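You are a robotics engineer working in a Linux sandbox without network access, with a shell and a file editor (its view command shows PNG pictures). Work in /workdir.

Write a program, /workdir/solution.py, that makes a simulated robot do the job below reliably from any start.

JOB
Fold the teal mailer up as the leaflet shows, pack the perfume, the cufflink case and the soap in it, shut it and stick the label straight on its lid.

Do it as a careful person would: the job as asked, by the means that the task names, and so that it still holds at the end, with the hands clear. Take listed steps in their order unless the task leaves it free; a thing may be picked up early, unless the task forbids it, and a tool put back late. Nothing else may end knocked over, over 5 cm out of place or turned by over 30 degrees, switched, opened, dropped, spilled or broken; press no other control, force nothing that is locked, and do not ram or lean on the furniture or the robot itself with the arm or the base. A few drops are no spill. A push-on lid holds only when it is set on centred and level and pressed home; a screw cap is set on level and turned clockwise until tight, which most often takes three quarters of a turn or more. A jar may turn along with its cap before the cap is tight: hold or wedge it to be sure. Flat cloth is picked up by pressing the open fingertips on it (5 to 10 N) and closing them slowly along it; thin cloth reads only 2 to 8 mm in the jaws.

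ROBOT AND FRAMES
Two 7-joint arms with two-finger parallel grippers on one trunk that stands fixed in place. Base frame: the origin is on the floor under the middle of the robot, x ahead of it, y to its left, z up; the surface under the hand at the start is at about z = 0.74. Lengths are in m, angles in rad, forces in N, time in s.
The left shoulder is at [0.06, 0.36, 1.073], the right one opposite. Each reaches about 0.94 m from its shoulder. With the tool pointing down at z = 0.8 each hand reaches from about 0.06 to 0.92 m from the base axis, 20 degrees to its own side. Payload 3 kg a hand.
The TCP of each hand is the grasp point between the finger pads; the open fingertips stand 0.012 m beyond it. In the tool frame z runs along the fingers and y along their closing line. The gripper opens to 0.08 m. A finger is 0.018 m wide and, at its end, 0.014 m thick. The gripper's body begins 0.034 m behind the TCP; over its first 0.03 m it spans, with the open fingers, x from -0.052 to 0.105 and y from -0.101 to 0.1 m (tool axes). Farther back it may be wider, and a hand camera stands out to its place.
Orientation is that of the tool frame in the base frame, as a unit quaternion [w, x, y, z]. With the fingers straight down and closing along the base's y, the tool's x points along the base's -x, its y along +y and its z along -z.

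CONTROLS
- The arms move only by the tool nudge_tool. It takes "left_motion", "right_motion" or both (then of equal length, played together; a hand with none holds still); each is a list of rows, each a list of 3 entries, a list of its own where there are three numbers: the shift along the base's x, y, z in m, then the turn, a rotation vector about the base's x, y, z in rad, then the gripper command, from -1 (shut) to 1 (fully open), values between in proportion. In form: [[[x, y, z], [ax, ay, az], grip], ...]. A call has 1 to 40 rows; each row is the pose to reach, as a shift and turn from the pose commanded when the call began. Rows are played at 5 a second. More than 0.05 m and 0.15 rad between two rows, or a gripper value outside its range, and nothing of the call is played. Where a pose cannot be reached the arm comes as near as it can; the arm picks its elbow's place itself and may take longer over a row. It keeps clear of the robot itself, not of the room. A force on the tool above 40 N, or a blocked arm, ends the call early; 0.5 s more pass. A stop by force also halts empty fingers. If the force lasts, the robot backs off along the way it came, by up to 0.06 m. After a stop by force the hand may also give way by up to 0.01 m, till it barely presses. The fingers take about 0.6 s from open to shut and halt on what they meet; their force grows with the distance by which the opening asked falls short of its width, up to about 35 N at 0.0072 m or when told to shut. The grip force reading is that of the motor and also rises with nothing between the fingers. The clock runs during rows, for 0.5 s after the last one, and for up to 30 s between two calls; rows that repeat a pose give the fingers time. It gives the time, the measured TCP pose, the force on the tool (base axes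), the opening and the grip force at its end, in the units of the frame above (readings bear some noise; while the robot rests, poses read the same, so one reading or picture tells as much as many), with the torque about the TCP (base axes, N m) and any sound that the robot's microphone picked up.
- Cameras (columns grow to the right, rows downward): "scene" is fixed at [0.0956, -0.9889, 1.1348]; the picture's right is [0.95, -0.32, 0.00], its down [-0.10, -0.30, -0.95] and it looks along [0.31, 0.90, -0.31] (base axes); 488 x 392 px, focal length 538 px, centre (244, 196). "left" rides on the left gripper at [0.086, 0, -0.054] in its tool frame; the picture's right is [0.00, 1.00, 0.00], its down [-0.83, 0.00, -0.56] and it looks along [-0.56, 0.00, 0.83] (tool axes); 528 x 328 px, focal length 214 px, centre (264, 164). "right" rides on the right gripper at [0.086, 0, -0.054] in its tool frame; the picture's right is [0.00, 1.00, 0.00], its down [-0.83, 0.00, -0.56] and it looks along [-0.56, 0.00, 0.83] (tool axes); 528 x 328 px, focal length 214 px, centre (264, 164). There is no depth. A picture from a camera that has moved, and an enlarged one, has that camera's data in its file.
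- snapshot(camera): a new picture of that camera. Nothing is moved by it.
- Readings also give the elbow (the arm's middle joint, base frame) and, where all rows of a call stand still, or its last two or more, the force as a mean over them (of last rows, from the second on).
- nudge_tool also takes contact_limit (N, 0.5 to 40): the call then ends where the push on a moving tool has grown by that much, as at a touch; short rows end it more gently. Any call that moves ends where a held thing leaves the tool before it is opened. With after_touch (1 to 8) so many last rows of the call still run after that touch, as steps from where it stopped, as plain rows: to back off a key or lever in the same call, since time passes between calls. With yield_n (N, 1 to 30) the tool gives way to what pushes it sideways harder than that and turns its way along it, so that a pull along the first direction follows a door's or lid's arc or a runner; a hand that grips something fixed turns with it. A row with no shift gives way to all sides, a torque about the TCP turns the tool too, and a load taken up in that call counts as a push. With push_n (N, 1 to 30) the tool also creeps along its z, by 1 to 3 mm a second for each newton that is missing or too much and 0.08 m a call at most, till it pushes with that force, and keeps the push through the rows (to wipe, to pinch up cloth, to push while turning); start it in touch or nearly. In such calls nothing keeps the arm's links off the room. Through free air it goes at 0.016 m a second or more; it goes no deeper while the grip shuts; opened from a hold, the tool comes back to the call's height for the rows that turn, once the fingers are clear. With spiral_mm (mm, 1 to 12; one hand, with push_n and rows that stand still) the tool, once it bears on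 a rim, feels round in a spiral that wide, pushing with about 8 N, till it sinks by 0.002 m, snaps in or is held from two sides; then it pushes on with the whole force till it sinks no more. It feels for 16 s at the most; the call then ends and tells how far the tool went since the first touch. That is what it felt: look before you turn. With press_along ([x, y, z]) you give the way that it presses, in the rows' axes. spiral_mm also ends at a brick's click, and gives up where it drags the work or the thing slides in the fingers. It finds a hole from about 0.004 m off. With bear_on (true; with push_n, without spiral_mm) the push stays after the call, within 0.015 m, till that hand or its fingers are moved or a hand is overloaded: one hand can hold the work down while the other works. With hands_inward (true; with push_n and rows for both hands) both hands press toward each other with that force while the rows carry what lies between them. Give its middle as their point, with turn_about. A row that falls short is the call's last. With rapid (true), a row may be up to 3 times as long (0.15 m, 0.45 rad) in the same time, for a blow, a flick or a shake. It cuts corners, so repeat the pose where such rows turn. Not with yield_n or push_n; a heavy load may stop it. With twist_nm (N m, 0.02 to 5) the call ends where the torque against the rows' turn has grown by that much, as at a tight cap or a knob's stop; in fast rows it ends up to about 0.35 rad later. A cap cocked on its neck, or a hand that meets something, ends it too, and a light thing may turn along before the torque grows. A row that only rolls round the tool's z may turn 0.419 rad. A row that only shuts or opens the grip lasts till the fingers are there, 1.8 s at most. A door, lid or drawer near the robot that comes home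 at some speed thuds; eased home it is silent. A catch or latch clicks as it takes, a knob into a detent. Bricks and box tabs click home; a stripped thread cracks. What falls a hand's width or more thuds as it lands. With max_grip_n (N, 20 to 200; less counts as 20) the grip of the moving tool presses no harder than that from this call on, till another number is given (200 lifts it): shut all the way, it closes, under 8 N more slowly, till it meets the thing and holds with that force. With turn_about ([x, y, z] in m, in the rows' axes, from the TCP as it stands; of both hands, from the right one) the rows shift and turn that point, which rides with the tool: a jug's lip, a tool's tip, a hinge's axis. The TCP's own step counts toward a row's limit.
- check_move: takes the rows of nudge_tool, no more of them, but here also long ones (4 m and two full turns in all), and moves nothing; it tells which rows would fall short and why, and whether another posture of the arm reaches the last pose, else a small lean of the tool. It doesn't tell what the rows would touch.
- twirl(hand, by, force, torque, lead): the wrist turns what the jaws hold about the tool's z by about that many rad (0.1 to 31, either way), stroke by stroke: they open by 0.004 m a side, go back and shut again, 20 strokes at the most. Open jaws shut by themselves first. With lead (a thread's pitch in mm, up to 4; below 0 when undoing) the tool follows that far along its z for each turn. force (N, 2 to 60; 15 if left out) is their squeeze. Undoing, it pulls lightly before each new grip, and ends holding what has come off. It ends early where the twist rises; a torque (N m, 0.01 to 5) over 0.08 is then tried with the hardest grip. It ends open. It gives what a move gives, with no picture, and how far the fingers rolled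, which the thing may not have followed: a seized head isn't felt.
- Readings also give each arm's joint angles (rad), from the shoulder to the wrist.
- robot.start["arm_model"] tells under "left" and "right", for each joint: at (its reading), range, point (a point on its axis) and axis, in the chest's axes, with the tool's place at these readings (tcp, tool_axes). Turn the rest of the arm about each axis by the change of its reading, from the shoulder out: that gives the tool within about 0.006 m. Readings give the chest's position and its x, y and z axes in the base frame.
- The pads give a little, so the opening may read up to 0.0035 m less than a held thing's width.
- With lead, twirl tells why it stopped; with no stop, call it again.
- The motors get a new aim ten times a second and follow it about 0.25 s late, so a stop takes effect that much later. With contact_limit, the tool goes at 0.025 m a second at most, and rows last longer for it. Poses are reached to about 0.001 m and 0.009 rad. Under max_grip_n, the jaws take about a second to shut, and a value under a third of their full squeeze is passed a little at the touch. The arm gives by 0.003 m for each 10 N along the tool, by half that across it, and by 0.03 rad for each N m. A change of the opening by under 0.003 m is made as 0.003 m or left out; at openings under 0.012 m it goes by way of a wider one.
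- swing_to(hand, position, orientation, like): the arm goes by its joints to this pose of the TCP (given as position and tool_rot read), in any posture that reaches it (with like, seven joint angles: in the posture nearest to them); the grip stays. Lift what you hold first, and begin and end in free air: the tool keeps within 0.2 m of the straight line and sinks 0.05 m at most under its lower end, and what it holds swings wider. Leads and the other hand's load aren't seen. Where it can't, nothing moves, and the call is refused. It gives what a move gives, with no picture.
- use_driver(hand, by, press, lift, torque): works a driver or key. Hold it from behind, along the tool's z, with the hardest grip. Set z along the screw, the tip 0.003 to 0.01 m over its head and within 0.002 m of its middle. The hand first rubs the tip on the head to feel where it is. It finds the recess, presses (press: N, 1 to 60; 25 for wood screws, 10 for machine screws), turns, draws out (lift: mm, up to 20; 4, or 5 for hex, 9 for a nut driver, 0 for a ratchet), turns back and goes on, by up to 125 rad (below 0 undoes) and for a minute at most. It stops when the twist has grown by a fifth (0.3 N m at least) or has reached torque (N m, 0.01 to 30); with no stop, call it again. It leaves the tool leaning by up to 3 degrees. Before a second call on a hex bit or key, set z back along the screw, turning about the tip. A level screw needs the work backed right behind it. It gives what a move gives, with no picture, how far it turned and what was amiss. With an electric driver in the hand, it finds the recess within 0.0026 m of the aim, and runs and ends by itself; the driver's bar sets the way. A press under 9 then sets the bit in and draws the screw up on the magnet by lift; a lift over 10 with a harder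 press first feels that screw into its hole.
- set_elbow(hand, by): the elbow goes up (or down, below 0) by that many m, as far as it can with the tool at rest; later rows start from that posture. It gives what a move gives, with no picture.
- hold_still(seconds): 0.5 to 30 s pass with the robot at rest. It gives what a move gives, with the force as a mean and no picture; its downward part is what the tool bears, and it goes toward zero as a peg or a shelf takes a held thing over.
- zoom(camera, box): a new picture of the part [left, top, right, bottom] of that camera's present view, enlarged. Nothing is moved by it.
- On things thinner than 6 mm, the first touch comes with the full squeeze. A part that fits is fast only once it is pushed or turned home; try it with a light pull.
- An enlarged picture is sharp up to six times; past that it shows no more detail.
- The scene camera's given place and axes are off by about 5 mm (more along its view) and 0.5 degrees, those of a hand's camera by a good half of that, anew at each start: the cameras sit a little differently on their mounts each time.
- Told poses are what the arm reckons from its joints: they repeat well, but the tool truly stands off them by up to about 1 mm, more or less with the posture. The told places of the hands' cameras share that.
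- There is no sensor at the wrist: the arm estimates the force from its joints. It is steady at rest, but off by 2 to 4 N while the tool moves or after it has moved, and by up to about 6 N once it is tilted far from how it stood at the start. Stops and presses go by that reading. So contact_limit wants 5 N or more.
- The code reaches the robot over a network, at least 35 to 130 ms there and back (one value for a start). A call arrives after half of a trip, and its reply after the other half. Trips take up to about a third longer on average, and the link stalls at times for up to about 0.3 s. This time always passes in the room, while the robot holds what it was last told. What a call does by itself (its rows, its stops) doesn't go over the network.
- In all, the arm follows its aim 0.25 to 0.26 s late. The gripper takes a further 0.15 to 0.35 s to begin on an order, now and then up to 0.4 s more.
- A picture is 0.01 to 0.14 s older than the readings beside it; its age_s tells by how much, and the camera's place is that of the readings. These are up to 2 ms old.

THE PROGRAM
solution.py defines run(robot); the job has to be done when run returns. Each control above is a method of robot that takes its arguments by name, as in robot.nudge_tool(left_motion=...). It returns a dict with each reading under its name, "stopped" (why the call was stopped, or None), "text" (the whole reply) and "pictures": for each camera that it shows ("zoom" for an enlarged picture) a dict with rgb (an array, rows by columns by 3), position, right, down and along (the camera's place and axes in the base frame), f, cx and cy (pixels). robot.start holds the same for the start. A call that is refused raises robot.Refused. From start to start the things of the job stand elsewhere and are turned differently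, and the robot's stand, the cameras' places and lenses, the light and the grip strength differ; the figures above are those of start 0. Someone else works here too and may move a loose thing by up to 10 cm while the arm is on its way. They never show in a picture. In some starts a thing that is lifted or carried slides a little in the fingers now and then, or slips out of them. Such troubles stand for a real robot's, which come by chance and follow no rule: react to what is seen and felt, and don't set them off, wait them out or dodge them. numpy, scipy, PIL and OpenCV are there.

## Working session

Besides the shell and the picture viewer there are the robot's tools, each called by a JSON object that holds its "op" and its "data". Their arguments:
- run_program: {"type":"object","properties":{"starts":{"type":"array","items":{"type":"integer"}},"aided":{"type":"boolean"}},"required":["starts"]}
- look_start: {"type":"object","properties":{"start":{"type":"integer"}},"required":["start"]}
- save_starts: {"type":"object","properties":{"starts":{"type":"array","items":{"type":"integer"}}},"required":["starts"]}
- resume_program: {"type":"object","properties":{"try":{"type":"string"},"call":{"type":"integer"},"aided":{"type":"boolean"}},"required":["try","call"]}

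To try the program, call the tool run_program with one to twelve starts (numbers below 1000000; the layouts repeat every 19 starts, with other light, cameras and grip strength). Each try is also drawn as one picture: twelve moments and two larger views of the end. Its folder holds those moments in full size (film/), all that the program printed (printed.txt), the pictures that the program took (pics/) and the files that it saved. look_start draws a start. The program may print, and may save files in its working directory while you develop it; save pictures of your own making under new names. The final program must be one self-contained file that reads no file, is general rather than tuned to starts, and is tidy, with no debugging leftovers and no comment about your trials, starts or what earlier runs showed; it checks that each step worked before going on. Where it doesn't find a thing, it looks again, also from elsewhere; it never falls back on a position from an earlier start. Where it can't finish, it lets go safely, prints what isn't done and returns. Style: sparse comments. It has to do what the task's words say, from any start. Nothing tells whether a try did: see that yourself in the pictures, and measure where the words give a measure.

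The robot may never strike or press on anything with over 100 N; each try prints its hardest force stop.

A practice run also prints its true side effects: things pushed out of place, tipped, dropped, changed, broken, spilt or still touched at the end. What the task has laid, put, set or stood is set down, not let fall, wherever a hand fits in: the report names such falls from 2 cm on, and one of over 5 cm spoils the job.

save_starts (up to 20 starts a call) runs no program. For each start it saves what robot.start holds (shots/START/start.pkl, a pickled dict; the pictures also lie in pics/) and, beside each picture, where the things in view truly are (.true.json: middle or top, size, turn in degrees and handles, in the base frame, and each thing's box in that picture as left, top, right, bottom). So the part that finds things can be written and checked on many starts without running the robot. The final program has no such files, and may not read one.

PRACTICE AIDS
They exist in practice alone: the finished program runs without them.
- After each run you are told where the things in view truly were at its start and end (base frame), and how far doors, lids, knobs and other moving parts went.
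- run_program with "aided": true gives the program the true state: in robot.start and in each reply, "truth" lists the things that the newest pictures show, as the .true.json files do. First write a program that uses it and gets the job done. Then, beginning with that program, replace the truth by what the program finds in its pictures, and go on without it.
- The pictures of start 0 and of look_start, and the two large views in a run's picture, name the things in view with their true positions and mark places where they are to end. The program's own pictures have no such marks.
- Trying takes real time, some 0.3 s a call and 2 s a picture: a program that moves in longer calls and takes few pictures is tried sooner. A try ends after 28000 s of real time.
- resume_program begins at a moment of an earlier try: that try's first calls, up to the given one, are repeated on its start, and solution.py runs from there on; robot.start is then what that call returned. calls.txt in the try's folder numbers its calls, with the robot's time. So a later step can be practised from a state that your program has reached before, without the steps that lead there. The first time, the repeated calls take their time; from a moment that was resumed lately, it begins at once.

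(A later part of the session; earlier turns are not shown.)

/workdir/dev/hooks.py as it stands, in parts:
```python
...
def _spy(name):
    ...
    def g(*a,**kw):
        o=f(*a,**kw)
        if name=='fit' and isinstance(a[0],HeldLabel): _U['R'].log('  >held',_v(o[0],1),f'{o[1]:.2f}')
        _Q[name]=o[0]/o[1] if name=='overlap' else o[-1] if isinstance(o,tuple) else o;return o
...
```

```bash
cd /workdir && for d in runs/08[013]*; do grep -n -B3 -A4 'Stopped stopped in row.*held thing' $d/log.txt | grep -E 'perfume=|case=|soap=|held thing|--' | grep -v '!! Stopped' | sed 's/!! stopped.*/LEFT/' | cut -c1-110 | sed "s/^/${d#runs/} /"; done | head -70
```

```text
080_start28 36-34 47s pick+12   soap=726,109,777,-31,0 
080_start28 37-35 48s skirt+7   soap=711,134,749,-37,0 LEFT
080_start28 --
080_start28 53-52 72s pick+12   soap=709,133,749,-35,0 
080_start28 54-53 73s skirt+7   LEFT
080_start28 56-54 75s withdraw+4   soap=711,133,749,-35,0 LEFT
081_start32 51-50 76s pick+12   soap=567,214,777,152,0 
081_start32 52-51 81s skirt+7   soap=607,425,749,101,0 LEFT
081_start32 --
081_start32 369-397 752s pick+12   soap=637,509,777,90,0 
081_start32 370-398 754s skirt+7   soap=607,458,749,91,0 LEFT
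081_start32 372-399 756s withdraw+4   soap=607,454,749,91,0 LEFT
081_start32 374-400 759s withdraw+11   soap=608,456,749,90,0 
081_start33 275-289 582s pick+12   perfume=588,346,779,180,0 
081_start33 276-290 585s skirt+7   perfume=458,276,751,180,0 LEFT
081_start35 22-19 29s pick+12   perfume=419,264,751,-171,0 
081_start35 23-20 29s skirt+7   LEFT
081_start35 --
081_start35 37-34 51s pick+12   LEFT
081_start50 35-33 46s pick+12   perfume=721,168,779,149,0 
081_start50 36-34 49s skirt+7   perfume=668,286,762,168,16 LEFT
083_start119 324-348 682s skirt+7   LEFT
083_start121 296-317 604s pick+12   case=629,511,777,90,0 
083_start121 297-318 608s skirt+7   case=516,304,780,89,0 
083_start121 298-320 610s stow+14   case=518,256,750,90,0 LEFT
```

```bash
cd /workdir && sed -i "s/if name=='fit' and isinstance(a\[0\],HeldLabel): /if name=='fit' and isinstance(a[0],HeldLabel) and abs(a[1][2]-_U['R'].job.mailer.state[2])<1 and _U.setdefault('k',0)!=_U['R'].n: _U['k']=_U['R'].n;/" dev/hooks.py && ./build && rm -rf runs/07[0-9]_*/pics runs/083_*/pics; df -h /workdir | tail -1
```

```text
/dev/vda        252G  4.8G   77G   6% /
```

{"op": "run_program", "data": {"starts": [124,125,126,127,128,129,130,131,132,133,134,135], "aided": true}}

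```text
start 124: the program ran to its end; ended at 960 s after 483 calls; force stops 0; side effects: none; picture: runs/084_start124/film.png
truly, at the start (base frame, m): teal mailer middle [0.519, -0.127, 0.741], turned -106.0 degrees; perfume middle [0.67, 0.195, 0.751], turned -120.0 degrees; teal mailer inside top [0.523, -0.128, 0.743], turned -106.0 degrees; cufflink case middle [0.512, 0.173, 0.75], turned -55.0 degrees; soap middle [0.465, 0.291, 0.749], turned -179.0 degrees; label middle [0.64, -0.405, 0.815], turned -120.0 degrees; teal mailer right outer wall middle [0.485, -0.243, 0.741], turned to -0.0 degrees (shut 90.0, open 0.0); teal mailer right wall top middle [0.475, -0.276, 0.741], turned to 0.0 degrees (shut 90.0, open 0.0); teal mailer right back ear middle [0.572, -0.261, 0.741], turned to 0.0 degrees (shut 90.0, open 0.0); teal mailer right front ear middle [0.402, -0.211, 0.741], turned to -0.0 degrees (shut 90.0, open 0.0); teal mailer left inner wall middle [0.571, 0.054, 0.741], turned to 0.0 degrees (shut 90.0, open 0.0); teal mailer right inner wall middle [0.466, -0.308, 0.741], turned to 0.0 degrees (shut 90.0, open 0.0); teal mailer back wall middle [0.605, -0.152, 0.741], turned to -0.0 degrees (shut 90.0, open 0.0); teal mailer front wall middle [0.433, -0.102, 0.741], turned to 0.0 degrees (shut 90.0, open 0.0); teal mailer left wall top middle [0.562, 0.022, 0.741], turned to 0.0 degrees (shut 90.0, open 0.0); teal mailer right lid wing middle [0.661, -0.275, 0.741], turned to 0.0 degrees (shut 90.0, open 0.0)
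truly, at the end (base frame, m): label middle [0.491, 0.022, 0.802], turned -87.0 degrees; teal mailer right wall top middle [0.491, -0.032, 0.803], turned to 78.7 degrees (shut 90.0, open 0.0); teal mailer left wall top middle [0.481, 0.143, 0.803], turned to 79.2 degrees (shut 90.0, open 0.0); teal mailer right outer wall middle [0.491, -0.035, 0.772], turned to 89.7 degrees (shut 90.0, open 0.0); teal mailer left outer wall middle [0.481, 0.146, 0.772], turned to 89.6 degrees (shut 90.0, open 0.0); teal mailer right lid wing middle [0.491, -0.023, 0.778], turned to 90.8 degrees (shut 90.0, open 0.0); teal mailer right inner wall middle [0.491, -0.028, 0.774], turned to 100.5 degrees (shut 90.0, open 0.0); teal mailer left inner wall middle [0.481, 0.139, 0.774], turned to 100.0 degrees (shut 90.0, open 0.0); teal mailer lid middle [0.487, 0.056, 0.8], turned to 91.5 degrees (shut 90.0, open 0.0); teal mailer front wall middle [0.427, 0.052, 0.772], turned to 89.6 degrees (shut 90.0, open 0.0); teal mailer back wall middle [0.545, 0.059, 0.772], turned to 90.8 degrees (shut 90.0, open 0.0); label feeder middle [0.676, -0.425, 0.777], turned -121.0 degrees
truly, parts that move: teal mailer right outer wall turns from 90 (shut) to 0 (open) degrees: -0 at the start, -0 to 90.5 on the way, 89.7 at the end; teal mailer right wall top turns from 90 (shut) to 0 (open) degrees: 0 at the start, -0.1 to 80.3 on the way, 78.7 at the end; teal mailer right back ear turns from 90 (shut) to 0 (open) degrees: 0 at the start, -17.5 to 90.1 on the way, 89.5 at the end; teal mailer right front ear turns from 90 (shut) to 0 (open) degrees: -0 at the start, -26.7 to 90.1 on the way, 89.5 at the end; teal mailer left inner wall turns from 90 (shut) to 0 (open) degrees: 0 at the start,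 0 to 126.6 on the way, 100 at the end; teal mailer right inner wall turns from 90 (shut) to 0 (open) degrees: 0 at the start, 0 to 125.9 on the way, 100.5 at the end; teal mailer back wall turns from 90 (shut) to 0 (open) degrees: -0 at the start, -0 to 144.1 on the way, 90.8 at the end; teal mailer front wall turns from 90 (shut) to 0 (open) degrees: 0 at the start, 0 to 146 on the way, 89.6 at the end
20:stick t=960

start 125: the program ran to its end; ended at 891 s after 430 calls; force stops 0; side effects: none; picture: runs/084_start125/film.png
truly, at the start (base frame, m): teal mailer middle [0.422, 0.006, 0.741], turned -109.0 degrees; perfume middle [0.517, 0.285, 0.751], turned 5.0 degrees; teal mailer inside top [0.426, 0.005, 0.743], turned -109.0 degrees; cufflink case middle [0.402, 0.272, 0.75], turned 68.0 degrees; soap middle [0.607, 0.198, 0.749], turned 39.0 degrees; label middle [0.443, -0.446, 0.815], turned -89.0 degrees; teal mailer right lid wing middle [0.557, -0.149, 0.741], turned to 0.0 degrees (shut 90.0, open 0.0); leaflet middle [0.806, 0.211, 0.873], turned -91.0 degrees; teal mailer left inner wall middle [0.485, 0.184, 0.741], turned to 0.0 degrees (shut 90.0, open 0.0); teal mailer left wall top middle [0.474, 0.153, 0.741], turned to 0.0 degrees (shut 90.0, open 0.0); teal mailer tuck flap middle [0.669, -0.08, 0.741], turned to -0.0 degrees (shut 90.0, open 0.0); teal mailer right back ear middle [0.468, -0.13, 0.741], turned to 0.0 degrees (shut 90.0, open 0.0); teal mailer lid middle [0.59, -0.052, 0.741], turned to -0.0 degrees (shut 90.0, open 0.0); teal mailer left back ear middle [0.543, 0.084, 0.741], turned to 0.0 degrees (shut 90.0, open 0.0); teal mailer left outer wall middle [0.463, 0.121, 0.741], turned to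 -0.0 degrees (shut 90.0, open 0.0); label feeder middle [0.484, -0.445, 0.777], turned -89.0 degrees
truly, at the end (base frame, m): label middle [0.517, -0.022, 0.802], turned -88.0 degrees; teal mailer left wall top middle [0.508, 0.098, 0.803], turned to 77.8 degrees (shut 90.0, open 0.0); teal mailer right wall top middle [0.518, -0.077, 0.803], turned to 78.6 degrees (shut 90.0, open 0.0); teal mailer left outer wall middle [0.508, 0.101, 0.772], turned to 89.7 degrees (shut 90.0, open 0.0); teal mailer right outer wall middle [0.518, -0.08, 0.772], turned to 89.7 degrees (shut 90.0, open 0.0); teal mailer right lid wing middle [0.518, -0.069, 0.778], turned to 90.6 degrees (shut 90.0, open 0.0); teal mailer left inner wall middle [0.508, 0.094, 0.774], turned to 101.4 degrees (shut 90.0, open 0.0); teal mailer right inner wall middle [0.517, -0.073, 0.774], turned to 100.6 degrees (shut 90.0, open 0.0); teal mailer lid middle [0.514, 0.01, 0.8], turned to 91.5 degrees (shut 90.0, open 0.0); teal mailer front wall middle [0.454, 0.007, 0.772], turned to 89.6 degrees (shut 90.0, open 0.0); label feeder middle [0.484, -0.445, 0.777], turned -89.0 degrees; leaflet middle [0.806, 0.211, 0.873], turned -91.0 degrees
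truly, parts that move: teal mailer right lid wing turns from 90 (shut) to 0 (open) degrees: 0 at the start, 0 to 160.5 on the way, 90.6 at the end; teal mailer left inner wall turns from 90 (shut) to 0 (open) degrees: 0 at the start, 0 to 124.8 on the way, 101.4 at the end; teal mailer left wall top turns from 90 (shut) to 0 (open) degrees: 0 at the start, 0 to 79.8 on the way, 77.8 at the end; teal mailer tuck flap turns from 90 (shut) to 0 (open) degrees: -0 at the start, -0 to 104 on the way, 88 at the end; teal mailer right back ear turns from 90 (shut) to 0 (open) degrees: 0 at the start, -18.7 to 91.2 on the way, 89.5 at the end; teal mailer lid turns from 90 (shut) to 0 (open) degrees: -0 at the start, -2 to 91.5 on the way, 91.5 at the end; teal mailer left back ear turns from 90 (shut) to 0 (open) degrees: 0 at the start, -18.7 to 91.3 on the way, 89.5 at the end; teal mailer left outer wall turns from 90 (shut) to 0 (open) degrees: -0 at the start, -0 to 90.4 on the way, 89.7 at the end
20:stick t=891

start 126: the program ran to its end; ended at 860 s after 436 calls; force stops 0; side effects: none; picture: runs/084_start126/film.png
truly, at the start (base frame, m): teal mailer middle [0.519, 0.013, 0.741], turned -117.0 degrees; perfume middle [0.721, 0.167, 0.751], turned 149.0 degrees; teal mailer inside top [0.523, 0.011, 0.743], turned -117.0 degrees; cufflink case middle [0.647, 0.266, 0.75], turned 118.0 degrees; soap middle [0.458, 0.368, 0.749], turned 159.0 degrees; label middle [0.664, -0.324, 0.815], turned -97.0 degrees; teal mailer right back ear middle [0.547, -0.128, 0.741], turned to 0.0 degrees (shut 90.0, open 0.0); teal mailer right wall top middle [0.449, -0.126, 0.741], turned to 0.0 degrees (shut 90.0, open 0.0); teal mailer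 right inner wall middle [0.434, -0.155, 0.741], turned to 0.0 degrees (shut 90.0, open 0.0); teal mailer right outer wall middle [0.464, -0.095, 0.741], turned to -0.0 degrees (shut 90.0, open 0.0); teal mailer right lid wing middle [0.633, -0.158, 0.741], turned to 0.0 degrees (shut 90.0, open 0.0); teal mailer left front ear middle [0.491, 0.154, 0.741], turned to -0.0 degrees (shut 90.0, open 0.0); teal mailer back wall middle [0.599, -0.027, 0.741], turned to -0.0 degrees (shut 90.0, open 0.0); teal mailer right front ear middle [0.389, -0.049, 0.741], turned to -0.0 degrees (shut 90.0, open 0.0); teal mailer lid middle [0.678, -0.067, 0.741], turned to -0.0 degrees (shut 90.0, open 0.0); label feeder middle [0.705, -0.33, 0.777], turned -97.0 degrees
truly, at the end (base frame, m): label middle [0.526, 0.024, 0.802], turned -86.0 degrees; teal mailer right wall top middle [0.525, -0.029, 0.803], turned to 78.0 degrees (shut 90.0, open 0.0); teal mailer left wall top middle [0.512, 0.145, 0.803], turned to 77.2 degrees (shut 90.0, open 0.0); teal mailer right outer wall middle [0.525, -0.033, 0.772], turned to 89.7 degrees (shut 90.0, open 0.0); teal mailer left outer wall middle [0.512, 0.149, 0.772], turned to 89.7 degrees (shut 90.0, open 0.0); teal mailer right lid wing middle [0.525, -0.021, 0.778], turned to 91.7 degrees (shut 90.0, open 0.0); teal mailer right inner wall middle [0.525, -0.026, 0.774], turned to 101.2 degrees (shut 90.0, open 0.0); teal mailer left inner wall middle [0.512, 0.142, 0.774], turned to 102.0 degrees (shut 90.0, open 0.0); teal mailer lid middle [0.519, 0.058, 0.8], turned to 91.5 degrees (shut 90.0, open 0.0); teal mailer front wall middle [0.46, 0.054, 0.772], turned to 89.6 degrees (shut 90.0, open 0.0); label feeder middle [0.706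, -0.33, 0.777], turned -97.0 degrees
truly, parts that move: teal mailer right back ear turns from 90 (shut) to 0 (open) degrees: 0 at the start, -20.8 to 91.1 on the way, 89.5 at the end; teal mailer right wall top turns from 90 (shut) to 0 (open) degrees: 0 at the start, -0.1 to 79.5 on the way, 78 at the end; teal mailer right inner wall turns from 90 (shut) to 0 (open) degrees: 0 at the start, 0 to 127 on the way, 101.2 at the end; teal mailer right outer wall turns from 90 (shut) to 0 (open) degrees: -0 at the start, -0 to 90.5 on the way, 89.7 at the end; teal mailer right lid wing turns from 90 (shut) to 0 (open) degrees: 0 at the start, 0 to 161.6 on the way, 91.7 at the end; teal mailer left front ear turns from 90 (shut) to 0 (open) degrees: -0 at the start, -21.8 to 90 on the way, 89.5 at the end; teal mailer back wall turns from 90 (shut) to 0 (open) degrees: -0 at the start, -0 to 145.3 on the way, 90.8 at the end; teal mailer right front ear turns from 90 (shut) to 0 (open) degrees: -0 at the start, -21.8 to 91.7 on the way, 89.5 at the end
20:stick t=860

start 127: the program ran to its end; ended at 901 s after 431 calls; force stops 0; side effects: none; picture: runs/084_start127/film.png
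truly, at the start (base frame, m): teal mailer middle [0.384, 0.046, 0.741], turned -105.0 degrees; perfume middle [0.35, 0.379, 0.751], turned -155.0 degrees; teal mailer inside top [0.387, 0.045, 0.743], turned -105.0 degrees; cufflink case middle [0.492, 0.363, 0.75], turned 98.0 degrees; soap middle [0.567, 0.214, 0.749], turned 152.0 degrees; label middle [0.528, -0.254, 0.815], turned -112.0 degrees; teal mailer right lid wing middle [0.528, -0.099, 0.741], turned to 0.0 degrees (shut 90.0, open 0.0); label feeder middle [0.567, -0.269, 0.777], turned -112.0 degrees; teal mailer lid middle [0.555, -0.001, 0.741], turned to -0.0 degrees (shut 90.0, open 0.0); teal mailer right back ear middle [0.438, -0.086, 0.741], turned to 0.0 degrees (shut 90.0, open 0.0); teal mailer tuck flap middle [0.636, -0.023, 0.741], turned to -0.0 degrees (shut 90.0, open 0.0); teal mailer back wall middle [0.47, 0.023, 0.741], turned to -0.0 degrees (shut 90.0, open 0.0); leaflet middle [0.762, 0.165, 0.873], turned -86.0 degrees; teal mailer right outer wall middle [0.351, -0.071, 0.741], turned to -0.0 degrees (shut 90.0, open 0.0); teal mailer left inner wall middle [0.434, 0.228, 0.741], turned to 0.0 degrees (shut 90.0, open 0.0); teal mailer left lid wing middle [0.583, 0.097, 0.741], turned to 0.0 degrees (shut 90.0, open 0.0)
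truly, at the end (base frame, m): label middle [0.448, 0.102, 0.802], turned -87.0 degrees; teal mailer left wall top middle [0.437, 0.223, 0.803], turned to 78.6 degrees (shut 90.0, open 0.0); teal mailer right wall top middle [0.448, 0.048, 0.803], turned to 78.4 degrees (shut 90.0, open 0.0); teal mailer left outer wall middle [0.437, 0.227, 0.772], turned to 89.7 degrees (shut 90.0, open 0.0); teal mailer right outer wall middle [0.448, 0.045, 0.772], turned to 89.7 degrees (shut 90.0, open 0.0); teal mailer right lid wing middle [0.448, 0.057, 0.778], turned to 90.5 degrees (shut 90.0, open 0.0); teal mailer left inner wall middle [0.438, 0.22, 0.774], turned to 100.6 degrees (shut 90.0, open 0.0); teal mailer right inner wall middle [0.447, 0.052, 0.774], turned to 100.8 degrees (shut 90.0, open 0.0); teal mailer lid middle [0.443, 0.136, 0.8], turned to 91.5 degrees (shut 90.0, open 0.0); teal mailer front wall middle [0.383, 0.133, 0.772], turned to 89.6 degrees (shut 90.0, open 0.0); teal mailer tuck flap middle [0.386, 0.133, 0.771], turned to 88.0 degrees (shut 90.0, open 0.0); teal mailer back wall middle [0.501, 0.139, 0.772], turned to 90.8 degrees (shut 90.0, open 0.0); label feeder middle [0.567, -0.269, 0.777], turned -112.0 degrees; leaflet middle [0.762, 0.165, 0.873], turned -86.0 degrees
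truly, parts that move: teal mailer right lid wing turns from 90 (shut) to 0 (open) degrees: 0 at the start, 0 to 159.6 on the way, 90.5 at the end; teal mailer lid turns from 90 (shut) to 0 (open) degrees: -0 at the start, -1.7 to 91.5 on the way, 91.5 at the end; teal mailer right back ear turns from 90 (shut) to 0 (open) degrees: 0 at the start, -21 to 90 on the way, 89.5 at the end; teal mailer tuck flap turns from 90 (shut) to 0 (open) degrees: -0 at the start, -0.1 to 104.3 on the way, 88 at the end; teal mailer back wall turns from 90 (shut) to 0 (open) degrees: -0 at the start, -0 to 145.4 on the way, 90.8 at the end; teal mailer right outer wall turns from 90 (shut) to 0 (open) degrees: -0 at the start, -0 to 90.6 on the way, 89.7 at the end; teal mailer left inner wall turns from 90 (shut) to 0 (open) degrees: 0 at the start, 0 to 124.7 on the way, 100.6 at the end; teal mailer left lid wing turns from 90 (shut) to 0 (open) degrees: 0 at the start, -14.6 to 163.6 on the way, 90.6 at the end
20:stick t=901

start 128: the program ran to its end; ended at 938 s after 462 calls; force stops 0; side effects: none; picture: runs/084_start128/film.png
truly, at the start (base frame, m): teal mailer middle [0.436, -0.068, 0.741], turned -176.0 degrees; perfume middle [0.524, 0.227, 0.751], turned 131.0 degrees; teal mailer inside top [0.437, -0.072, 0.743], turned -176.0 degrees; cufflink case middle [0.607, 0.119, 0.75], turned -32.0 degrees; label middle [0.608, -0.464, 0.815], turned -65.0 degrees; teal mailer left lid wing middle [0.552, -0.238, 0.741], turned to 0.0 degrees (shut 90.0, open 0.0); teal mailer lid middle [0.45, -0.245, 0.741], turned to -0.0 degrees (shut 90.0, open 0.0); teal mailer back wall middle [0.443, -0.158, 0.741], turned to -0.0 degrees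 (shut 90.0, open 0.0); teal mailer left back ear middle [0.556, -0.148, 0.741], turned to 0.0 degrees (shut 90.0, open 0.0); leaflet middle [0.838, 0.185, 0.873], turned -92.0 degrees; teal mailer tuck flap middle [0.457, -0.329, 0.741], turned to -0.0 degrees (shut 90.0, open 0.0); teal mailer left outer wall middle [0.557, -0.059, 0.741], turned to -0.0 degrees (shut 90.0, open 0.0); teal mailer right lid wing middle [0.348, -0.254, 0.741], turned to 0.0 degrees (shut 90.0, open 0.0); teal mailer left wall top middle [0.591, -0.056, 0.741], turned to 0.0 degrees (shut 90.0, open 0.0); teal mailer right back ear middle [0.33, -0.165, 0.741], turned to 0.0 degrees (shut 90.0, open 0.0); teal mailer left inner wall middle [0.624, -0.054, 0.741], turned to 0.0 degrees (shut 90.0, open 0.0)
truly, at the end (base frame, m): label middle [0.488, 0.045, 0.802], turned -85.0 degrees; teal mailer right wall top middle [0.486, -0.008, 0.803], turned to 78.1 degrees (shut 90.0, open 0.0); teal mailer left wall top middle [0.474, 0.167, 0.803], turned to 77.3 degrees (shut 90.0, open 0.0); teal mailer right outer wall middle [0.486, -0.011, 0.772], turned to 89.7 degrees (shut 90.0, open 0.0); teal mailer right lid wing middle [0.486, 0.001, 0.778], turned to 91.1 degrees (shut 90.0, open 0.0); teal mailer right inner wall middle [0.486, -0.004, 0.774], turned to 101.1 degrees (shut 90.0, open 0.0); teal mailer left outer wall middle [0.473, 0.17, 0.772], turned to 89.7 degrees (shut 90.0, open 0.0); teal mailer left inner wall middle [0.474, 0.163, 0.774], turned to 101.8 degrees (shut 90.0, open 0.0); teal mailer lid middle [0.481, 0.08, 0.8], turned to 91.5 degrees (shut 90.0, open 0.0); teal mailer front wall middle [0.421, 0.075, 0.772], turned to 89.6 degrees (shut 90.0, open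 0.0); teal mailer back wall middle [0.538, 0.084, 0.772], turned to 90.8 degrees (shut 90.0, open 0.0); leaflet middle [0.838, 0.185, 0.873], turned -92.0 degrees; label feeder middle [0.645, -0.445, 0.777], turned -65.0 degrees
truly, parts that move: teal mailer left lid wing turns from 90 (shut) to 0 (open) degrees: 0 at the start, -13.4 to 160.6 on the way, 90.8 at the end; teal mailer lid turns from 90 (shut) to 0 (open) degrees: -0 at the start, -2.5 to 91.5 on the way, 91.5 at the end; teal mailer back wall turns from 90 (shut) to 0 (open) degrees: -0 at the start, -0 to 142.8 on the way, 90.8 at the end; teal mailer left back ear turns from 90 (shut) to 0 (open) degrees: 0 at the start, -14.2 to 90.8 on the way, 89.5 at the end; teal mailer tuck flap turns from 90 (shut) to 0 (open) degrees: -0 at the start, -0 to 105.6 on the way, 88 at the end; teal mailer left outer wall turns from 90 (shut) to 0 (open) degrees: -0 at the start, -0 to 90.5 on the way, 89.7 at the end; teal mailer right lid wing turns from 90 (shut) to 0 (open) degrees: 0 at the start, -0.6 to 161.3 on the way, 91.1 at the end; teal mailer left wall top turns from 90 (shut) to 0 (open) degrees: 0 at the start, 0 to 79.8 on the way, 77.3 at the end
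20:stick t=938

start 129: the program ran to its end; ended at 828 s after 405 calls; force stops 0; side effects: none; picture: runs/084_start129/film.png
truly, at the start (base frame, m): teal mailer middle [0.372, -0.081, 0.741], turned -110.0 degrees; perfume middle [0.607, 0.147, 0.751], turned -85.0 degrees; teal mailer inside top [0.376, -0.082, 0.743], turned -110.0 degrees; cufflink case middle [0.476, 0.359, 0.75], turned -166.0 degrees; soap middle [0.422, 0.212, 0.749], turned 13.0 degrees; label middle [0.619, -0.403, 0.815], turned -89.0 degrees; teal mailer right lid wing middle [0.505, -0.238, 0.741], turned to 0.0 degrees (shut 90.0, open 0.0); teal mailer right back ear middle [0.416, -0.218, 0.741], turned to 0.0 degrees (shut 90.0, open 0.0); teal mailer lid middle [0.539, -0.141, 0.741], turned to -0.0 degrees (shut 90.0, open 0.0); teal mailer back wall middle [0.456, -0.111, 0.741], turned to -0.0 degrees (shut 90.0, open 0.0); teal mailer left inner wall middle [0.436, 0.097, 0.741], turned to 0.0 degrees (shut 90.0, open 0.0); teal mailer tuck flap middle [0.618, -0.17, 0.741], turned to -0.0 degrees (shut 90.0, open 0.0); teal mailer left wall top middle [0.425, 0.065, 0.741], turned to 0.0 degrees (shut 90.0, open 0.0); teal mailer right outer wall middle [0.33, -0.195, 0.741], turned to -0.0 degrees (shut 90.0, open 0.0); teal mailer right wall top middle [0.319, -0.227, 0.741], turned to 0.0 degrees (shut 90.0, open 0.0); teal mailer right inner wall middle [0.307, -0.258, 0.741], turned to 0.0 degrees (shut 90.0, open 0.0)
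truly, at the end (base frame, m): label middle [0.468, -0.032, 0.802], turned -86.0 degrees; teal mailer left wall top middle [0.456, 0.09, 0.803], turned to 77.2 degrees (shut 90.0, open 0.0); teal mailer right wall top middle [0.468, -0.084, 0.803], turned to 78.2 degrees (shut 90.0, open 0.0); teal mailer left outer wall middle [0.456, 0.094, 0.772], turned to 89.7 degrees (shut 90.0, open 0.0); teal mailer right lid wing middle [0.469, -0.076, 0.778], turned to 90.1 degrees (shut 90.0, open 0.0); teal mailer right outer wall middle [0.469, -0.088, 0.772], turned to 89.7 degrees (shut 90.0, open 0.0); teal mailer left inner wall middle [0.456, 0.087, 0.774], turned to 101.9 degrees (shut 90.0, open 0.0); teal mailer right inner wall middle [0.468, -0.081, 0.774], turned to 101.0 degrees (shut 90.0, open 0.0); teal mailer lid middle [0.463, 0.003, 0.8], turned to 91.5 degrees (shut 90.0, open 0.0); teal mailer front wall middle [0.403, -0.001, 0.772], turned to 89.6 degrees (shut 90.0, open 0.0); label feeder middle [0.66, -0.401, 0.777], turned -89.0 degrees; leaflet middle [0.847, 0.116, 0.873], turned -90.0 degrees
truly, parts that move: teal mailer right lid wing turns from 90 (shut) to 0 (open) degrees: 0 at the start, -0.1 to 160.1 on the way, 90.1 at the end; teal mailer right back ear turns from 90 (shut) to 0 (open) degrees: 0 at the start, -18 to 90.1 on the way, 89.5 at the end; teal mailer lid turns from 90 (shut) to 0 (open) degrees: -0 at the start, -2.1 to 91.5 on the way, 91.5 at the end; teal mailer back wall turns from 90 (shut) to 0 (open) degrees: -0 at the start, -0 to 144.3 on the way, 90.8 at the end; teal mailer left inner wall turns from 90 (shut) to 0 (open) degrees: 0 at the start, 0 to 126.2 on the way, 101.9 at the end; teal mailer tuck flap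 turns from 90 (shut) to 0 (open) degrees: -0 at the start, -0 to 103.9 on the way, 88 at the end; teal mailer left wall top turns from 90 (shut) to 0 (open) degrees: 0 at the start, 0 to 79.5 on the way, 77.2 at the end; teal mailer right outer wall turns from 90 (shut) to 0 (open) degrees: -0 at the start, -0 to 90.4 on the way, 89.7 at the end
20:stick t=828

start 130: the program ran to its end; ended at 924 s after 454 calls; force stops 0; side effects: none; picture: runs/084_start130/film.png
truly, at the start (base frame, m): teal mailer middle [0.472, -0.152, 0.741], turned 128.0 degrees; perfume middle [0.422, 0.263, 0.751], turned -171.0 degrees; teal mailer inside top [0.469, -0.154, 0.743], turned 128.0 degrees; cufflink case middle [0.503, 0.171, 0.75], turned -146.0 degrees; soap middle [0.33, 0.169, 0.749], turned 2.0 degrees; label middle [0.401, -0.466, 0.815], turned -124.0 degrees; leaflet middle [0.789, 0.122, 0.873], turned -88.0 degrees; teal mailer left back ear middle [0.473, -0.295, 0.741], turned to 0.0 degrees (shut 90.0, open 0.0); teal mailer left wall top middle [0.568, -0.274, 0.741], turned to 0.0 degrees (shut 90.0, open 0.0); teal mailer left inner wall middle [0.588, -0.3, 0.741], turned to 0.0 degrees (shut 90.0, open 0.0); teal mailer left outer wall middle [0.547, -0.247, 0.741], turned to -0.0 degrees (shut 90.0, open 0.0); label feeder middle [0.435, -0.489, 0.777], turned -124.0 degrees; teal mailer left lid wing middle [0.394, -0.342, 0.741], turned to 0.0 degrees (shut 90.0, open 0.0); teal mailer right front ear middle [0.471, -0.008, 0.741], turned to -0.0 degrees (shut 90.0, open 0.0); teal mailer back wall middle [0.401, -0.207, 0.741], turned to -0.0 degrees (shut 90.0, open 0.0); teal mailer left front ear middle [0.611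, -0.187, 0.741], turned to -0.0 degrees (shut 90.0, open 0.0)
truly, at the end (base frame, m): label middle [0.506, -0.026, 0.802], turned -89.0 degrees; teal mailer right wall top middle [0.503, -0.081, 0.803], turned to 80.0 degrees (shut 90.0, open 0.0); teal mailer left wall top middle [0.498, 0.095, 0.803], turned to 78.1 degrees (shut 90.0, open 0.0); teal mailer right outer wall middle [0.503, -0.084, 0.772], turned to 89.6 degrees (shut 90.0, open 0.0); teal mailer right lid wing middle [0.504, -0.072, 0.778], turned to 91.7 degrees (shut 90.0, open 0.0); teal mailer left outer wall middle [0.497, 0.098, 0.772], turned to 89.7 degrees (shut 90.0, open 0.0); teal mailer right inner wall middle [0.503, -0.077, 0.774], turned to 99.3 degrees (shut 90.0, open 0.0); teal mailer left inner wall middle [0.498, 0.091, 0.774], turned to 101.1 degrees (shut 90.0, open 0.0); teal mailer lid middle [0.501, 0.007, 0.8], turned to 91.5 degrees (shut 90.0, open 0.0); teal mailer front wall middle [0.441, 0.005, 0.772], turned to 89.6 degrees (shut 90.0, open 0.0); leaflet middle [0.789, 0.122, 0.873], turned -88.0 degrees; label feeder middle [0.436, -0.489, 0.777], turned -124.0 degrees
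truly, parts that move: teal mailer left back ear turns from 90 (shut) to 0 (open) degrees: 0 at the start, -17.4 to 90.1 on the way, 89.5 at the end; teal mailer left wall top turns from 90 (shut) to 0 (open) degrees: 0 at the start, 0 to 80 on the way, 78.1 at the end; teal mailer left inner wall turns from 90 (shut) to 0 (open) degrees: 0 at the start, 0 to 126.4 on the way, 101.1 at the end; teal mailer left outer wall turns from 90 (shut) to 0 (open) degrees: -0 at the start, -0 to 90.5 on the way, 89.7 at the end; teal mailer left lid wing turns from 90 (shut) to 0 (open) degrees: 0 at the start, -13.8 to 160.6 on the way, 91 at the end; teal mailer right front ear turns from 90 (shut) to 0 (open) degrees: -0 at the start, -27.9 to 90.1 on the way, 89.5 at the end; teal mailer back wall turns from 90 (shut) to 0 (open) degrees: -0 at the start, -0 to 144 on the way, 90.8 at the end; teal mailer left front ear turns from 90 (shut) to 0 (open) degrees: -0 at the start, -27.9 to 90 on the way, 89.5 at the end
20:stick t=924

start 131: the program ran to its end; ended at 932 s after 467 calls; force stops 0; side effects: none; picture: runs/084_start131/film.png
truly, at the start (base frame, m): teal mailer middle [0.374, -0.132, 0.741], turned -91.0 degrees; perfume middle [0.437, 0.256, 0.751], turned -125.0 degrees; teal mailer inside top [0.378, -0.132, 0.743], turned -91.0 degrees; cufflink case middle [0.491, 0.057, 0.75], turned -160.0 degrees; soap middle [0.342, 0.14, 0.749], turned 169.0 degrees; label middle [0.558, -0.414, 0.815], turned -62.0 degrees; label feeder middle [0.595, -0.394, 0.777], turned -62.0 degrees; teal mailer right lid wing middle [0.551, -0.237, 0.741], turned to 0.0 degrees (shut 90.0, open 0.0); leaflet middle [0.759, 0.108, 0.873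], turned -82.0 degrees; teal mailer right back ear middle [0.46, -0.247, 0.741], turned to 0.0 degrees (shut 90.0, open 0.0); teal mailer lid middle [0.551, -0.135, 0.741], turned to -0.0 degrees (shut 90.0, open 0.0); teal mailer right wall top middle [0.372, -0.288, 0.741], turned to 0.0 degrees (shut 90.0, open 0.0); teal mailer right outer wall middle [0.372, -0.254, 0.741], turned to -0.0 degrees (shut 90.0, open 0.0); teal mailer back wall middle [0.464, -0.134, 0.741], turned to -0.0 degrees (shut 90.0, open 0.0); teal mailer right inner wall middle [0.371, -0.321, 0.741], turned to 0.0 degrees (shut 90.0, open 0.0); teal mailer tuck flap middle [0.635, -0.136, 0.741], turned to -0.0 degrees (shut 90.0, open 0.0)
truly, at the end (base frame, m): label middle [0.456, 0.09, 0.802], turned -87.0 degrees; teal mailer left wall top middle [0.448, 0.21, 0.803], turned to 78.0 degrees (shut 90.0, open 0.0); teal mailer right wall top middle [0.457, 0.034, 0.803], turned to 82.3 degrees (shut 90.0, open 0.0); teal mailer left outer wall middle [0.448, 0.213, 0.772], turned to 89.7 degrees (shut 90.0, open 0.0); teal mailer right outer wall middle [0.457, 0.031, 0.772], turned to 89.6 degrees (shut 90.0, open 0.0); teal mailer right lid wing middle [0.457, 0.043, 0.778], turned to 90.6 degrees (shut 90.0, open 0.0); teal mailer left inner wall middle [0.448, 0.206, 0.774], turned to 101.2 degrees (shut 90.0, open 0.0); teal mailer right inner wall middle [0.457, 0.038, 0.773], turned to 96.9 degrees (shut 90.0, open 0.0); teal mailer lid middle [0.453, 0.122, 0.8], turned to 91.5 degrees (shut 90.0, open 0.0); teal mailer front wall middle [0.393, 0.119, 0.772], turned to 89.6 degrees (shut 90.0, open 0.0); teal mailer back wall middle [0.511, 0.125, 0.772], turned to 90.8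 degrees (shut 90.0, open 0.0); leaflet middle [0.769, 0.111, 0.873], turned -86.0 degrees; label feeder middle [0.595, -0.394, 0.777], turned -62.0 degrees
truly, parts that move: teal mailer right lid wing turns from 90 (shut) to 0 (open) degrees: 0 at the start, 0 to 160.5 on the way, 90.6 at the end; teal mailer right back ear turns from 90 (shut) to 0 (open) degrees: 0 at the start, -18.9 to 90.1 on the way, 89.5 at the end; teal mailer lid turns from 90 (shut) to 0 (open) degrees: -0 at the start, -2.7 to 91.5 on the way, 91.5 at the end; teal mailer right wall top turns from 90 (shut) to 0 (open) degrees: 0 at the start, -0.1 to 84 on the way, 82.3 at the end; teal mailer right outer wall turns from 90 (shut) to 0 (open) degrees: -0 at the start, -0 to 90.5 on the way, 89.6 at the end; teal mailer back wall turns from 90 (shut) to 0 (open) degrees: -0 at the start, -0 to 144.6 on the way, 90.8 at the end; teal mailer right inner wall turns from 90 (shut) to 0 (open) degrees: 0 at the start, 0 to 125.4 on the way, 96.9 at the end; teal mailer tuck flap turns from 90 (shut) to 0 (open) degrees: -0 at the start, -0 to 104.7 on the way, 88 at the end
20:stick t=932

start 132: the program ran to its end; ended at 842 s after 412 calls; force stops 0; side effects: none; picture: runs/084_start132/film.png
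truly, at the start (base frame, m): teal mailer middle [0.349, -0.145, 0.741], turned -73.0 degrees; perfume middle [0.404, 0.208, 0.751], turned -17.0 degrees; teal mailer inside top [0.353, -0.144, 0.743], turned -73.0 degrees; cufflink case middle [0.525, 0.199, 0.75], turned -146.0 degrees; soap middle [0.571, 0.321, 0.749], turned 76.0 degrees; label middle [0.323, -0.536, 0.815], turned -86.0 degrees; teal mailer left lid wing middle [0.49, 0.005, 0.741], turned to 0.0 degrees (shut 90.0, open 0.0); leaflet middle [0.77, 0.012, 0.873], turned -82.0 degrees; teal mailer left back ear middle [0.4, -0.01, 0.741], turned to 0.0 degrees (shut 90.0, open 0.0); teal mailer right inner wall middle [0.404, -0.325, 0.741], turned to 0.0 degrees (shut 90.0, open 0.0); teal mailer right back ear middle [0.466, -0.228, 0.741], turned to 0.0 degrees (shut 90.0, open 0.0); teal mailer right lid wing middle [0.549, -0.19, 0.741], turned to 0.0 degrees (shut 90.0, open 0.0); teal mailer tuck flap middle [0.599, -0.069, 0.741], turned to -0.0 degrees (shut 90.0, open 0.0); teal mailer right wall top middle [0.394, -0.293, 0.741], turned to 0.0 degrees (shut 90.0, open 0.0); label feeder middle [0.364, -0.533, 0.777], turned -86.0 degrees; teal mailer lid middle [0.519, -0.093, 0.741], turned to -0.0 degrees (shut 90.0, open 0.0)
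truly, at the end (base frame, m): label middle [0.46, -0.048, 0.802], turned -88.0 degrees; teal mailer left wall top middle [0.452, 0.074, 0.803], turned to 77.6 degrees (shut 90.0, open 0.0); teal mailer right wall top middle [0.459, -0.101, 0.803], turned to 79.0 degrees (shut 90.0, open 0.0); teal mailer left outer wall middle [0.452, 0.077, 0.772], turned to 89.7 degrees (shut 90.0, open 0.0); teal mailer right outer wall middle [0.459, -0.105, 0.772], turned to 89.6 degrees (shut 90.0, open 0.0); teal mailer right lid wing middle [0.459, -0.093, 0.778], turned to 90.6 degrees (shut 90.0, open 0.0); teal mailer left inner wall middle [0.453, 0.07, 0.774], turned to 101.6 degrees (shut 90.0, open 0.0); teal mailer right inner wall middle [0.459, -0.097, 0.774], turned to 100.2 degrees (shut 90.0, open 0.0); teal mailer lid middle [0.456, -0.014, 0.8], turned to 91.5 degrees (shut 90.0, open 0.0); teal mailer front wall middle [0.396, -0.016, 0.772], turned to 89.6 degrees (shut 90.0, open 0.0); teal mailer tuck flap middle [0.399, -0.016, 0.771], turned to 88.1 degrees (shut 90.0, open 0.0); teal mailer back wall middle [0.514, -0.011, 0.772], turned to 90.8 degrees (shut 90.0, open 0.0); label feeder middle [0.364, -0.533, 0.777], turned -86.0 degrees; leaflet middle [0.77, 0.012, 0.873], turned -82.0 degrees
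truly, parts that move: teal mailer left lid wing turns from 90 (shut) to 0 (open) degrees: 0 at the start, -14.3 to 159.3 on the way, 90.3 at the end; teal mailer left back ear turns from 90 (shut) to 0 (open) degrees: 0 at the start, -20.2 to 91.3 on the way, 89.5 at the end; teal mailer right inner wall turns from 90 (shut) to 0 (open) degrees: 0 at the start, 0 to 127.4 on the way, 100.2 at the end; teal mailer right back ear turns from 90 (shut) to 0 (open) degrees: 0 at the start, -20.2 to 90.1 on the way, 89.5 at the end; teal mailer right lid wing turns from 90 (shut) to 0 (open) degrees: 0 at the start, 0 to 160.1 on the way, 90.6 at the end; teal mailer tuck flap turns from 90 (shut) to 0 (open) degrees: -0 at the start, -0 to 103.8 on the way, 88.1 at the end; teal mailer right wall top turns from 90 (shut) to 0 (open) degrees: 0 at the start, -0.1 to 80.5 on the way, 79 at the end; teal mailer lid turns from 90 (shut) to 0 (open) degrees: -0 at the start, -1.6 to 91.5 on the way, 91.5 at the end
20:stick t=842

start 133: the program ran to its end; ended at 964 s after 465 calls; force stops 0; side effects: none; picture: runs/084_start133/film.png
truly, at the start (base frame, m): teal mailer middle [0.419, -0.302, 0.741], turned 7.0 degrees; perfume middle [0.419, 0.184, 0.751], turned 131.0 degrees; teal mailer inside top [0.418, -0.298, 0.743], turned 7.0 degrees; cufflink case middle [0.527, 0.257, 0.75], turned 150.0 degrees; soap middle [0.303, 0.082, 0.749], turned 170.0 degrees; label middle [0.381, -0.506, 0.815], turned -86.0 degrees; teal mailer front wall middle [0.429, -0.39, 0.741], turned to 0.0 degrees (shut 90.0, open 0.0); teal mailer back wall middle [0.408, -0.212, 0.741], turned to -0.0 degrees (shut 90.0, open 0.0); teal mailer left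 outer wall middle [0.298, -0.316, 0.741], turned to -0.0 degrees (shut 90.0, open 0.0); label feeder middle [0.422, -0.503, 0.777], turned -86.0 degrees; teal mailer right outer wall middle [0.54, -0.287, 0.741], turned to -0.0 degrees (shut 90.0, open 0.0); teal mailer left front ear middle [0.317, -0.403, 0.741], turned to -0.0 degrees (shut 90.0, open 0.0); leaflet middle [0.734, 0.062, 0.873], turned -84.0 degrees; teal mailer left back ear middle [0.296, -0.227, 0.741], turned to 0.0 degrees (shut 90.0, open 0.0); teal mailer right front ear middle [0.542, -0.376, 0.741], turned to -0.0 degrees (shut 90.0, open 0.0); teal mailer left wall top middle [0.265, -0.32, 0.741], turned to 0.0 degrees (shut 90.0, open 0.0)
truly, at the end (base frame, m): label middle [0.442, -0.032, 0.802], turned -86.0 degrees; teal mailer right wall top middle [0.445, -0.087, 0.803], turned to 78.4 degrees (shut 90.0, open 0.0); teal mailer left wall top middle [0.432, 0.088, 0.803], turned to 77.6 degrees (shut 90.0, open 0.0); teal mailer left outer wall middle [0.432, 0.092, 0.772], turned to 89.7 degrees (shut 90.0, open 0.0); teal mailer right outer wall middle [0.445, -0.09, 0.772], turned to 89.7 degrees (shut 90.0, open 0.0); teal mailer right lid wing middle [0.445, -0.078, 0.778], turned to 91.2 degrees (shut 90.0, open 0.0); teal mailer right inner wall middle [0.444, -0.083, 0.774], turned to 100.8 degrees (shut 90.0, open 0.0); teal mailer left inner wall middle [0.432, 0.085, 0.774], turned to 101.6 degrees (shut 90.0, open 0.0); teal mailer lid middle [0.439, 0.001, 0.8], turned to 91.5 degrees (shut 90.0, open 0.0); teal mailer front wall middle [0.379, -0.003, 0.772], turned to 89.6 degrees (shut 90.0, open 0.0); teal mailer back wall middle [0.497, 0.005, 0.772], turned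 to 90.8 degrees (shut 90.0, open 0.0); leaflet middle [0.734, 0.062, 0.873], turned -84.0 degrees; label feeder middle [0.423, -0.502, 0.777], turned -87.0 degrees
truly, parts that move: teal mailer front wall turns from 90 (shut) to 0 (open) degrees: 0 at the start, 0 to 145.1 on the way, 89.6 at the end; teal mailer back wall turns from 90 (shut) to 0 (open) degrees: -0 at the start, -0 to 144.9 on the way, 90.8 at the end; teal mailer left outer wall turns from 90 (shut) to 0 (open) degrees: -0 at the start, -0 to 90.4 on the way, 89.7 at the end; teal mailer right outer wall turns from 90 (shut) to 0 (open) degrees: -0 at the start, -0 to 90.4 on the way, 89.7 at the end; teal mailer left front ear turns from 90 (shut) to 0 (open) degrees: -0 at the start, -24 to 94.5 on the way, 89.5 at the end; teal mailer left back ear turns from 90 (shut) to 0 (open) degrees: 0 at the start, -19.7 to 93.1 on the way, 89.5 at the end; teal mailer right front ear turns from 90 (shut) to 0 (open) degrees: -0 at the start, -24 to 90.1 on the way, 89.5 at the end; teal mailer left wall top turns from 90 (shut) to 0 (open) degrees: 0 at the start, 0 to 79.9 on the way, 77.6 at the end
20:stick t=964

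start 134: the program ran to its end; ended at 898 s after 435 calls; force stops 0; side effects: none; picture: runs/084_start134/film.png
truly, at the start (base frame, m): teal mailer middle [0.399, -0.193, 0.741], turned -82.0 degrees; perfume middle [0.403, 0.169, 0.751], turned -85.0 degrees; teal mailer inside top [0.403, -0.192, 0.743], turned -82.0 degrees; cufflink case middle [0.504, 0.202, 0.75], turned -155.0 degrees; soap middle [0.653, 0.077, 0.749], turned 6.0 degrees; label middle [0.524, -0.479, 0.815], turned -85.0 degrees; label feeder middle [0.565, -0.475, 0.777], turned -85.0 degrees; leaflet middle [0.818, 0.15, 0.873], turned -92.0 degrees; teal mailer right inner wall middle [0.426, -0.379, 0.741], turned to 0.0 degrees (shut 90.0, open 0.0); teal mailer left lid wing middle [0.561, -0.066, 0.741], turned to 0.0 degrees (shut 90.0, open 0.0); teal mailer right back ear middle [0.503, -0.292, 0.741], turned to 0.0 degrees (shut 90.0, open 0.0); teal mailer right wall top middle [0.421, -0.346, 0.741], turned to 0.0 degrees (shut 90.0, open 0.0); teal mailer right lid wing middle [0.59, -0.268, 0.741], turned to 0.0 degrees (shut 90.0, open 0.0); teal mailer left back ear middle [0.47, -0.068, 0.741], turned to 0.0 degrees (shut 90.0, open 0.0); teal mailer right outer wall middle [0.417, -0.313, 0.741], turned to -0.0 degrees (shut 90.0, open 0.0); teal mailer left inner wall middle [0.372, -0.006, 0.741], turned to 0.0 degrees (shut 90.0, open 0.0)
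truly, at the end (base frame, m): label middle [0.494, 0.032, 0.802], turned -89.0 degrees; teal mailer right wall top middle [0.493, -0.024, 0.803], turned to 78.2 degrees (shut 90.0, open 0.0); teal mailer left wall top middle [0.488, 0.151, 0.803], turned to 77.7 degrees (shut 90.0, open 0.0); teal mailer right outer wall middle [0.493, -0.028, 0.772], turned to 89.7 degrees (shut 90.0, open 0.0); teal mailer right lid wing middle [0.494, -0.016, 0.778], turned to 90.3 degrees (shut 90.0, open 0.0); teal mailer left outer wall middle [0.488, 0.154, 0.772], turned to 89.7 degrees (shut 90.0, open 0.0); teal mailer right inner wall middle [0.493, -0.021, 0.774], turned to 101.0 degrees (shut 90.0, open 0.0); teal mailer left inner wall middle [0.488, 0.147, 0.774], turned to 101.4 degrees (shut 90.0, open 0.0); teal mailer lid middle [0.491, 0.063, 0.8], turned to 91.5 degrees (shut 90.0, open 0.0); teal mailer front wall middle [0.431, 0.061, 0.772], turned to 89.6 degrees (shut 90.0, open 0.0); teal mailer tuck flap middle [0.434, 0.062, 0.771], turned to 88.1 degrees (shut 90.0, open 0.0); teal mailer back wall middle [0.549, 0.065, 0.772], turned to 90.8 degrees (shut 90.0, open 0.0); leaflet middle [0.818, 0.15, 0.873], turned -92.0 degrees; label feeder middle [0.565, -0.475, 0.777], turned -85.0 degrees
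truly, parts that move: teal mailer right inner wall turns from 90 (shut) to 0 (open) degrees: 0 at the start, 0 to 124.8 on the way, 101 at the end; teal mailer left lid wing turns from 90 (shut) to 0 (open) degrees: 0 at the start, -13.9 to 160.7 on the way, 90.7 at the end; teal mailer right back ear turns from 90 (shut) to 0 (open) degrees: 0 at the start, -19.7 to 90.7 on the way, 89.5 at the end; teal mailer right wall top turns from 90 (shut) to 0 (open) degrees: 0 at the start, -0.1 to 79.9 on the way, 78.2 at the end; teal mailer right lid wing turns from 90 (shut) to 0 (open) degrees: 0 at the start, 0 to 160.3 on the way, 90.3 at the end; teal mailer left back ear turns from 90 (shut) to 0 (open) degrees: 0 at the start, -19.7 to 91.2 on the way, 89.5 at the end; teal mailer right outer wall turns from 90 (shut) to 0 (open) degrees: -0 at the start, -0 to 90.4 on the way, 89.7 at the end; teal mailer left inner wall turns from 90 (shut) to 0 (open) degrees: 0 at the start, 0 to 124.4 on the way, 101.4 at the end
20:stick t=898

start 135: the program ran to its end; ended at 1032 s after 489 calls; force stops 1, the hardest at 43 N; side effects: none; picture: runs/084_start135/film.png
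truly, at the start (base frame, m): teal mailer middle [0.49, -0.272, 0.741], turned 72.0 degrees; perfume middle [0.465, 0.142, 0.751], turned -93.0 degrees; teal mailer inside top [0.487, -0.271, 0.743], turned 72.0 degrees; cufflink case middle [0.41, 0.026, 0.75], turned -59.0 degrees; soap middle [0.309, 0.09, 0.749], turned -34.0 degrees; label middle [0.348, -0.549, 0.815], turned -94.0 degrees; label feeder middle [0.389, -0.551, 0.777], turned -94.0 degrees; teal mailer left inner wall middle [0.431, -0.451, 0.741], turned to 0.0 degrees (shut 90.0, open 0.0); teal mailer left wall top middle [0.441, -0.42, 0.741], turned to 0.0 degrees (shut 90.0, open 0.0); teal mailer left outer wall middle [0.452, -0.387, 0.741], turned to -0.0 degrees (shut 90.0, open 0.0); teal mailer left back ear middle [0.371, -0.352, 0.741], turned to 0.0 degrees (shut 90.0, open 0.0); teal mailer left front ear middle [0.538, -0.408, 0.741], turned to -0.0 degrees (shut 90.0, open 0.0); teal mailer right inner wall middle [0.55, -0.093, 0.741], turned to 0.0 degrees (shut 90.0, open 0.0); teal mailer left lid wing middle [0.289, -0.313, 0.741], turned to 0.0 degrees (shut 90.0, open 0.0); teal mailer right wall top middle [0.539, -0.125, 0.741], turned to 0.0 degrees (shut 90.0, open 0.0); teal mailer right back ear middle [0.442, -0.137, 0.741], turned to 0.0 degrees (shut 90.0, open 0.0)
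truly, at the end (base frame, m): label middle [0.497, -0.016, 0.802], turned -76.0 degrees; teal mailer right wall top middle [0.507, -0.069, 0.803], turned to 78.1 degrees (shut 90.0, open 0.0); teal mailer left wall top middle [0.463, 0.101, 0.803], turned to 78.4 degrees (shut 90.0, open 0.0); teal mailer right lid wing middle [0.505, -0.06, 0.778], turned to 91.1 degrees (shut 90.0, open 0.0); teal mailer right outer wall middle [0.507, -0.072, 0.772], turned to 89.7 degrees (shut 90.0, open 0.0); teal mailer right inner wall middle [0.506, -0.065, 0.774], turned to 101.1 degrees (shut 90.0, open 0.0); teal mailer left outer wall middle [0.462, 0.104, 0.772], turned to 89.7 degrees (shut 90.0, open 0.0); teal mailer left inner wall middle [0.464, 0.097, 0.774], turned to 100.8 degrees (shut 90.0, open 0.0); teal mailer lid middle [0.486, 0.016, 0.8], turned to 91.5 degrees (shut 90.0, open 0.0); teal mailer front wall middle [0.427, 0.001, 0.772], turned to 89.5 degrees (shut 90.0, open 0.0); leaflet middle [0.807, -0.102, 0.873], turned -90.0 degrees; label feeder middle [0.389, -0.551, 0.777], turned -94.0 degrees
truly, parts that move: teal mailer left inner wall turns from 90 (shut) to 0 (open) degrees: 0 at the start, 0 to 127 on the way, 100.8 at the end; teal mailer left wall top turns from 90 (shut) to 0 (open) degrees: 0 at the start, 0 to 80.2 on the way, 78.4 at the end; teal mailer left outer wall turns from 90 (shut) to 0 (open) degrees: -0 at the start, -0 to 90.5 on the way, 89.7 at the end; teal mailer left back ear turns from 90 (shut) to 0 (open) degrees: 0 at the start, -18.8 to 91.4 on the way, 89.5 at the end; teal mailer left front ear turns from 90 (shut) to 0 (open) degrees: -0 at the start, -27.9 to 90.1 on the way, 89.5 at the end; teal mailer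 right inner wall turns from 90 (shut) to 0 (open) degrees: 0 at the start, 0 to 125.5 on the way, 101.1 at the end; teal mailer left lid wing turns from 90 (shut) to 0 (open) degrees: 0 at the start, -14.5 to 159 on the way, 90.5 at the end; teal mailer right wall top turns from 90 (shut) to 0 (open) degrees: 0 at the start, -0.1 to 79.5 on the way, 78.1 at the end
20:stick t=1032
```

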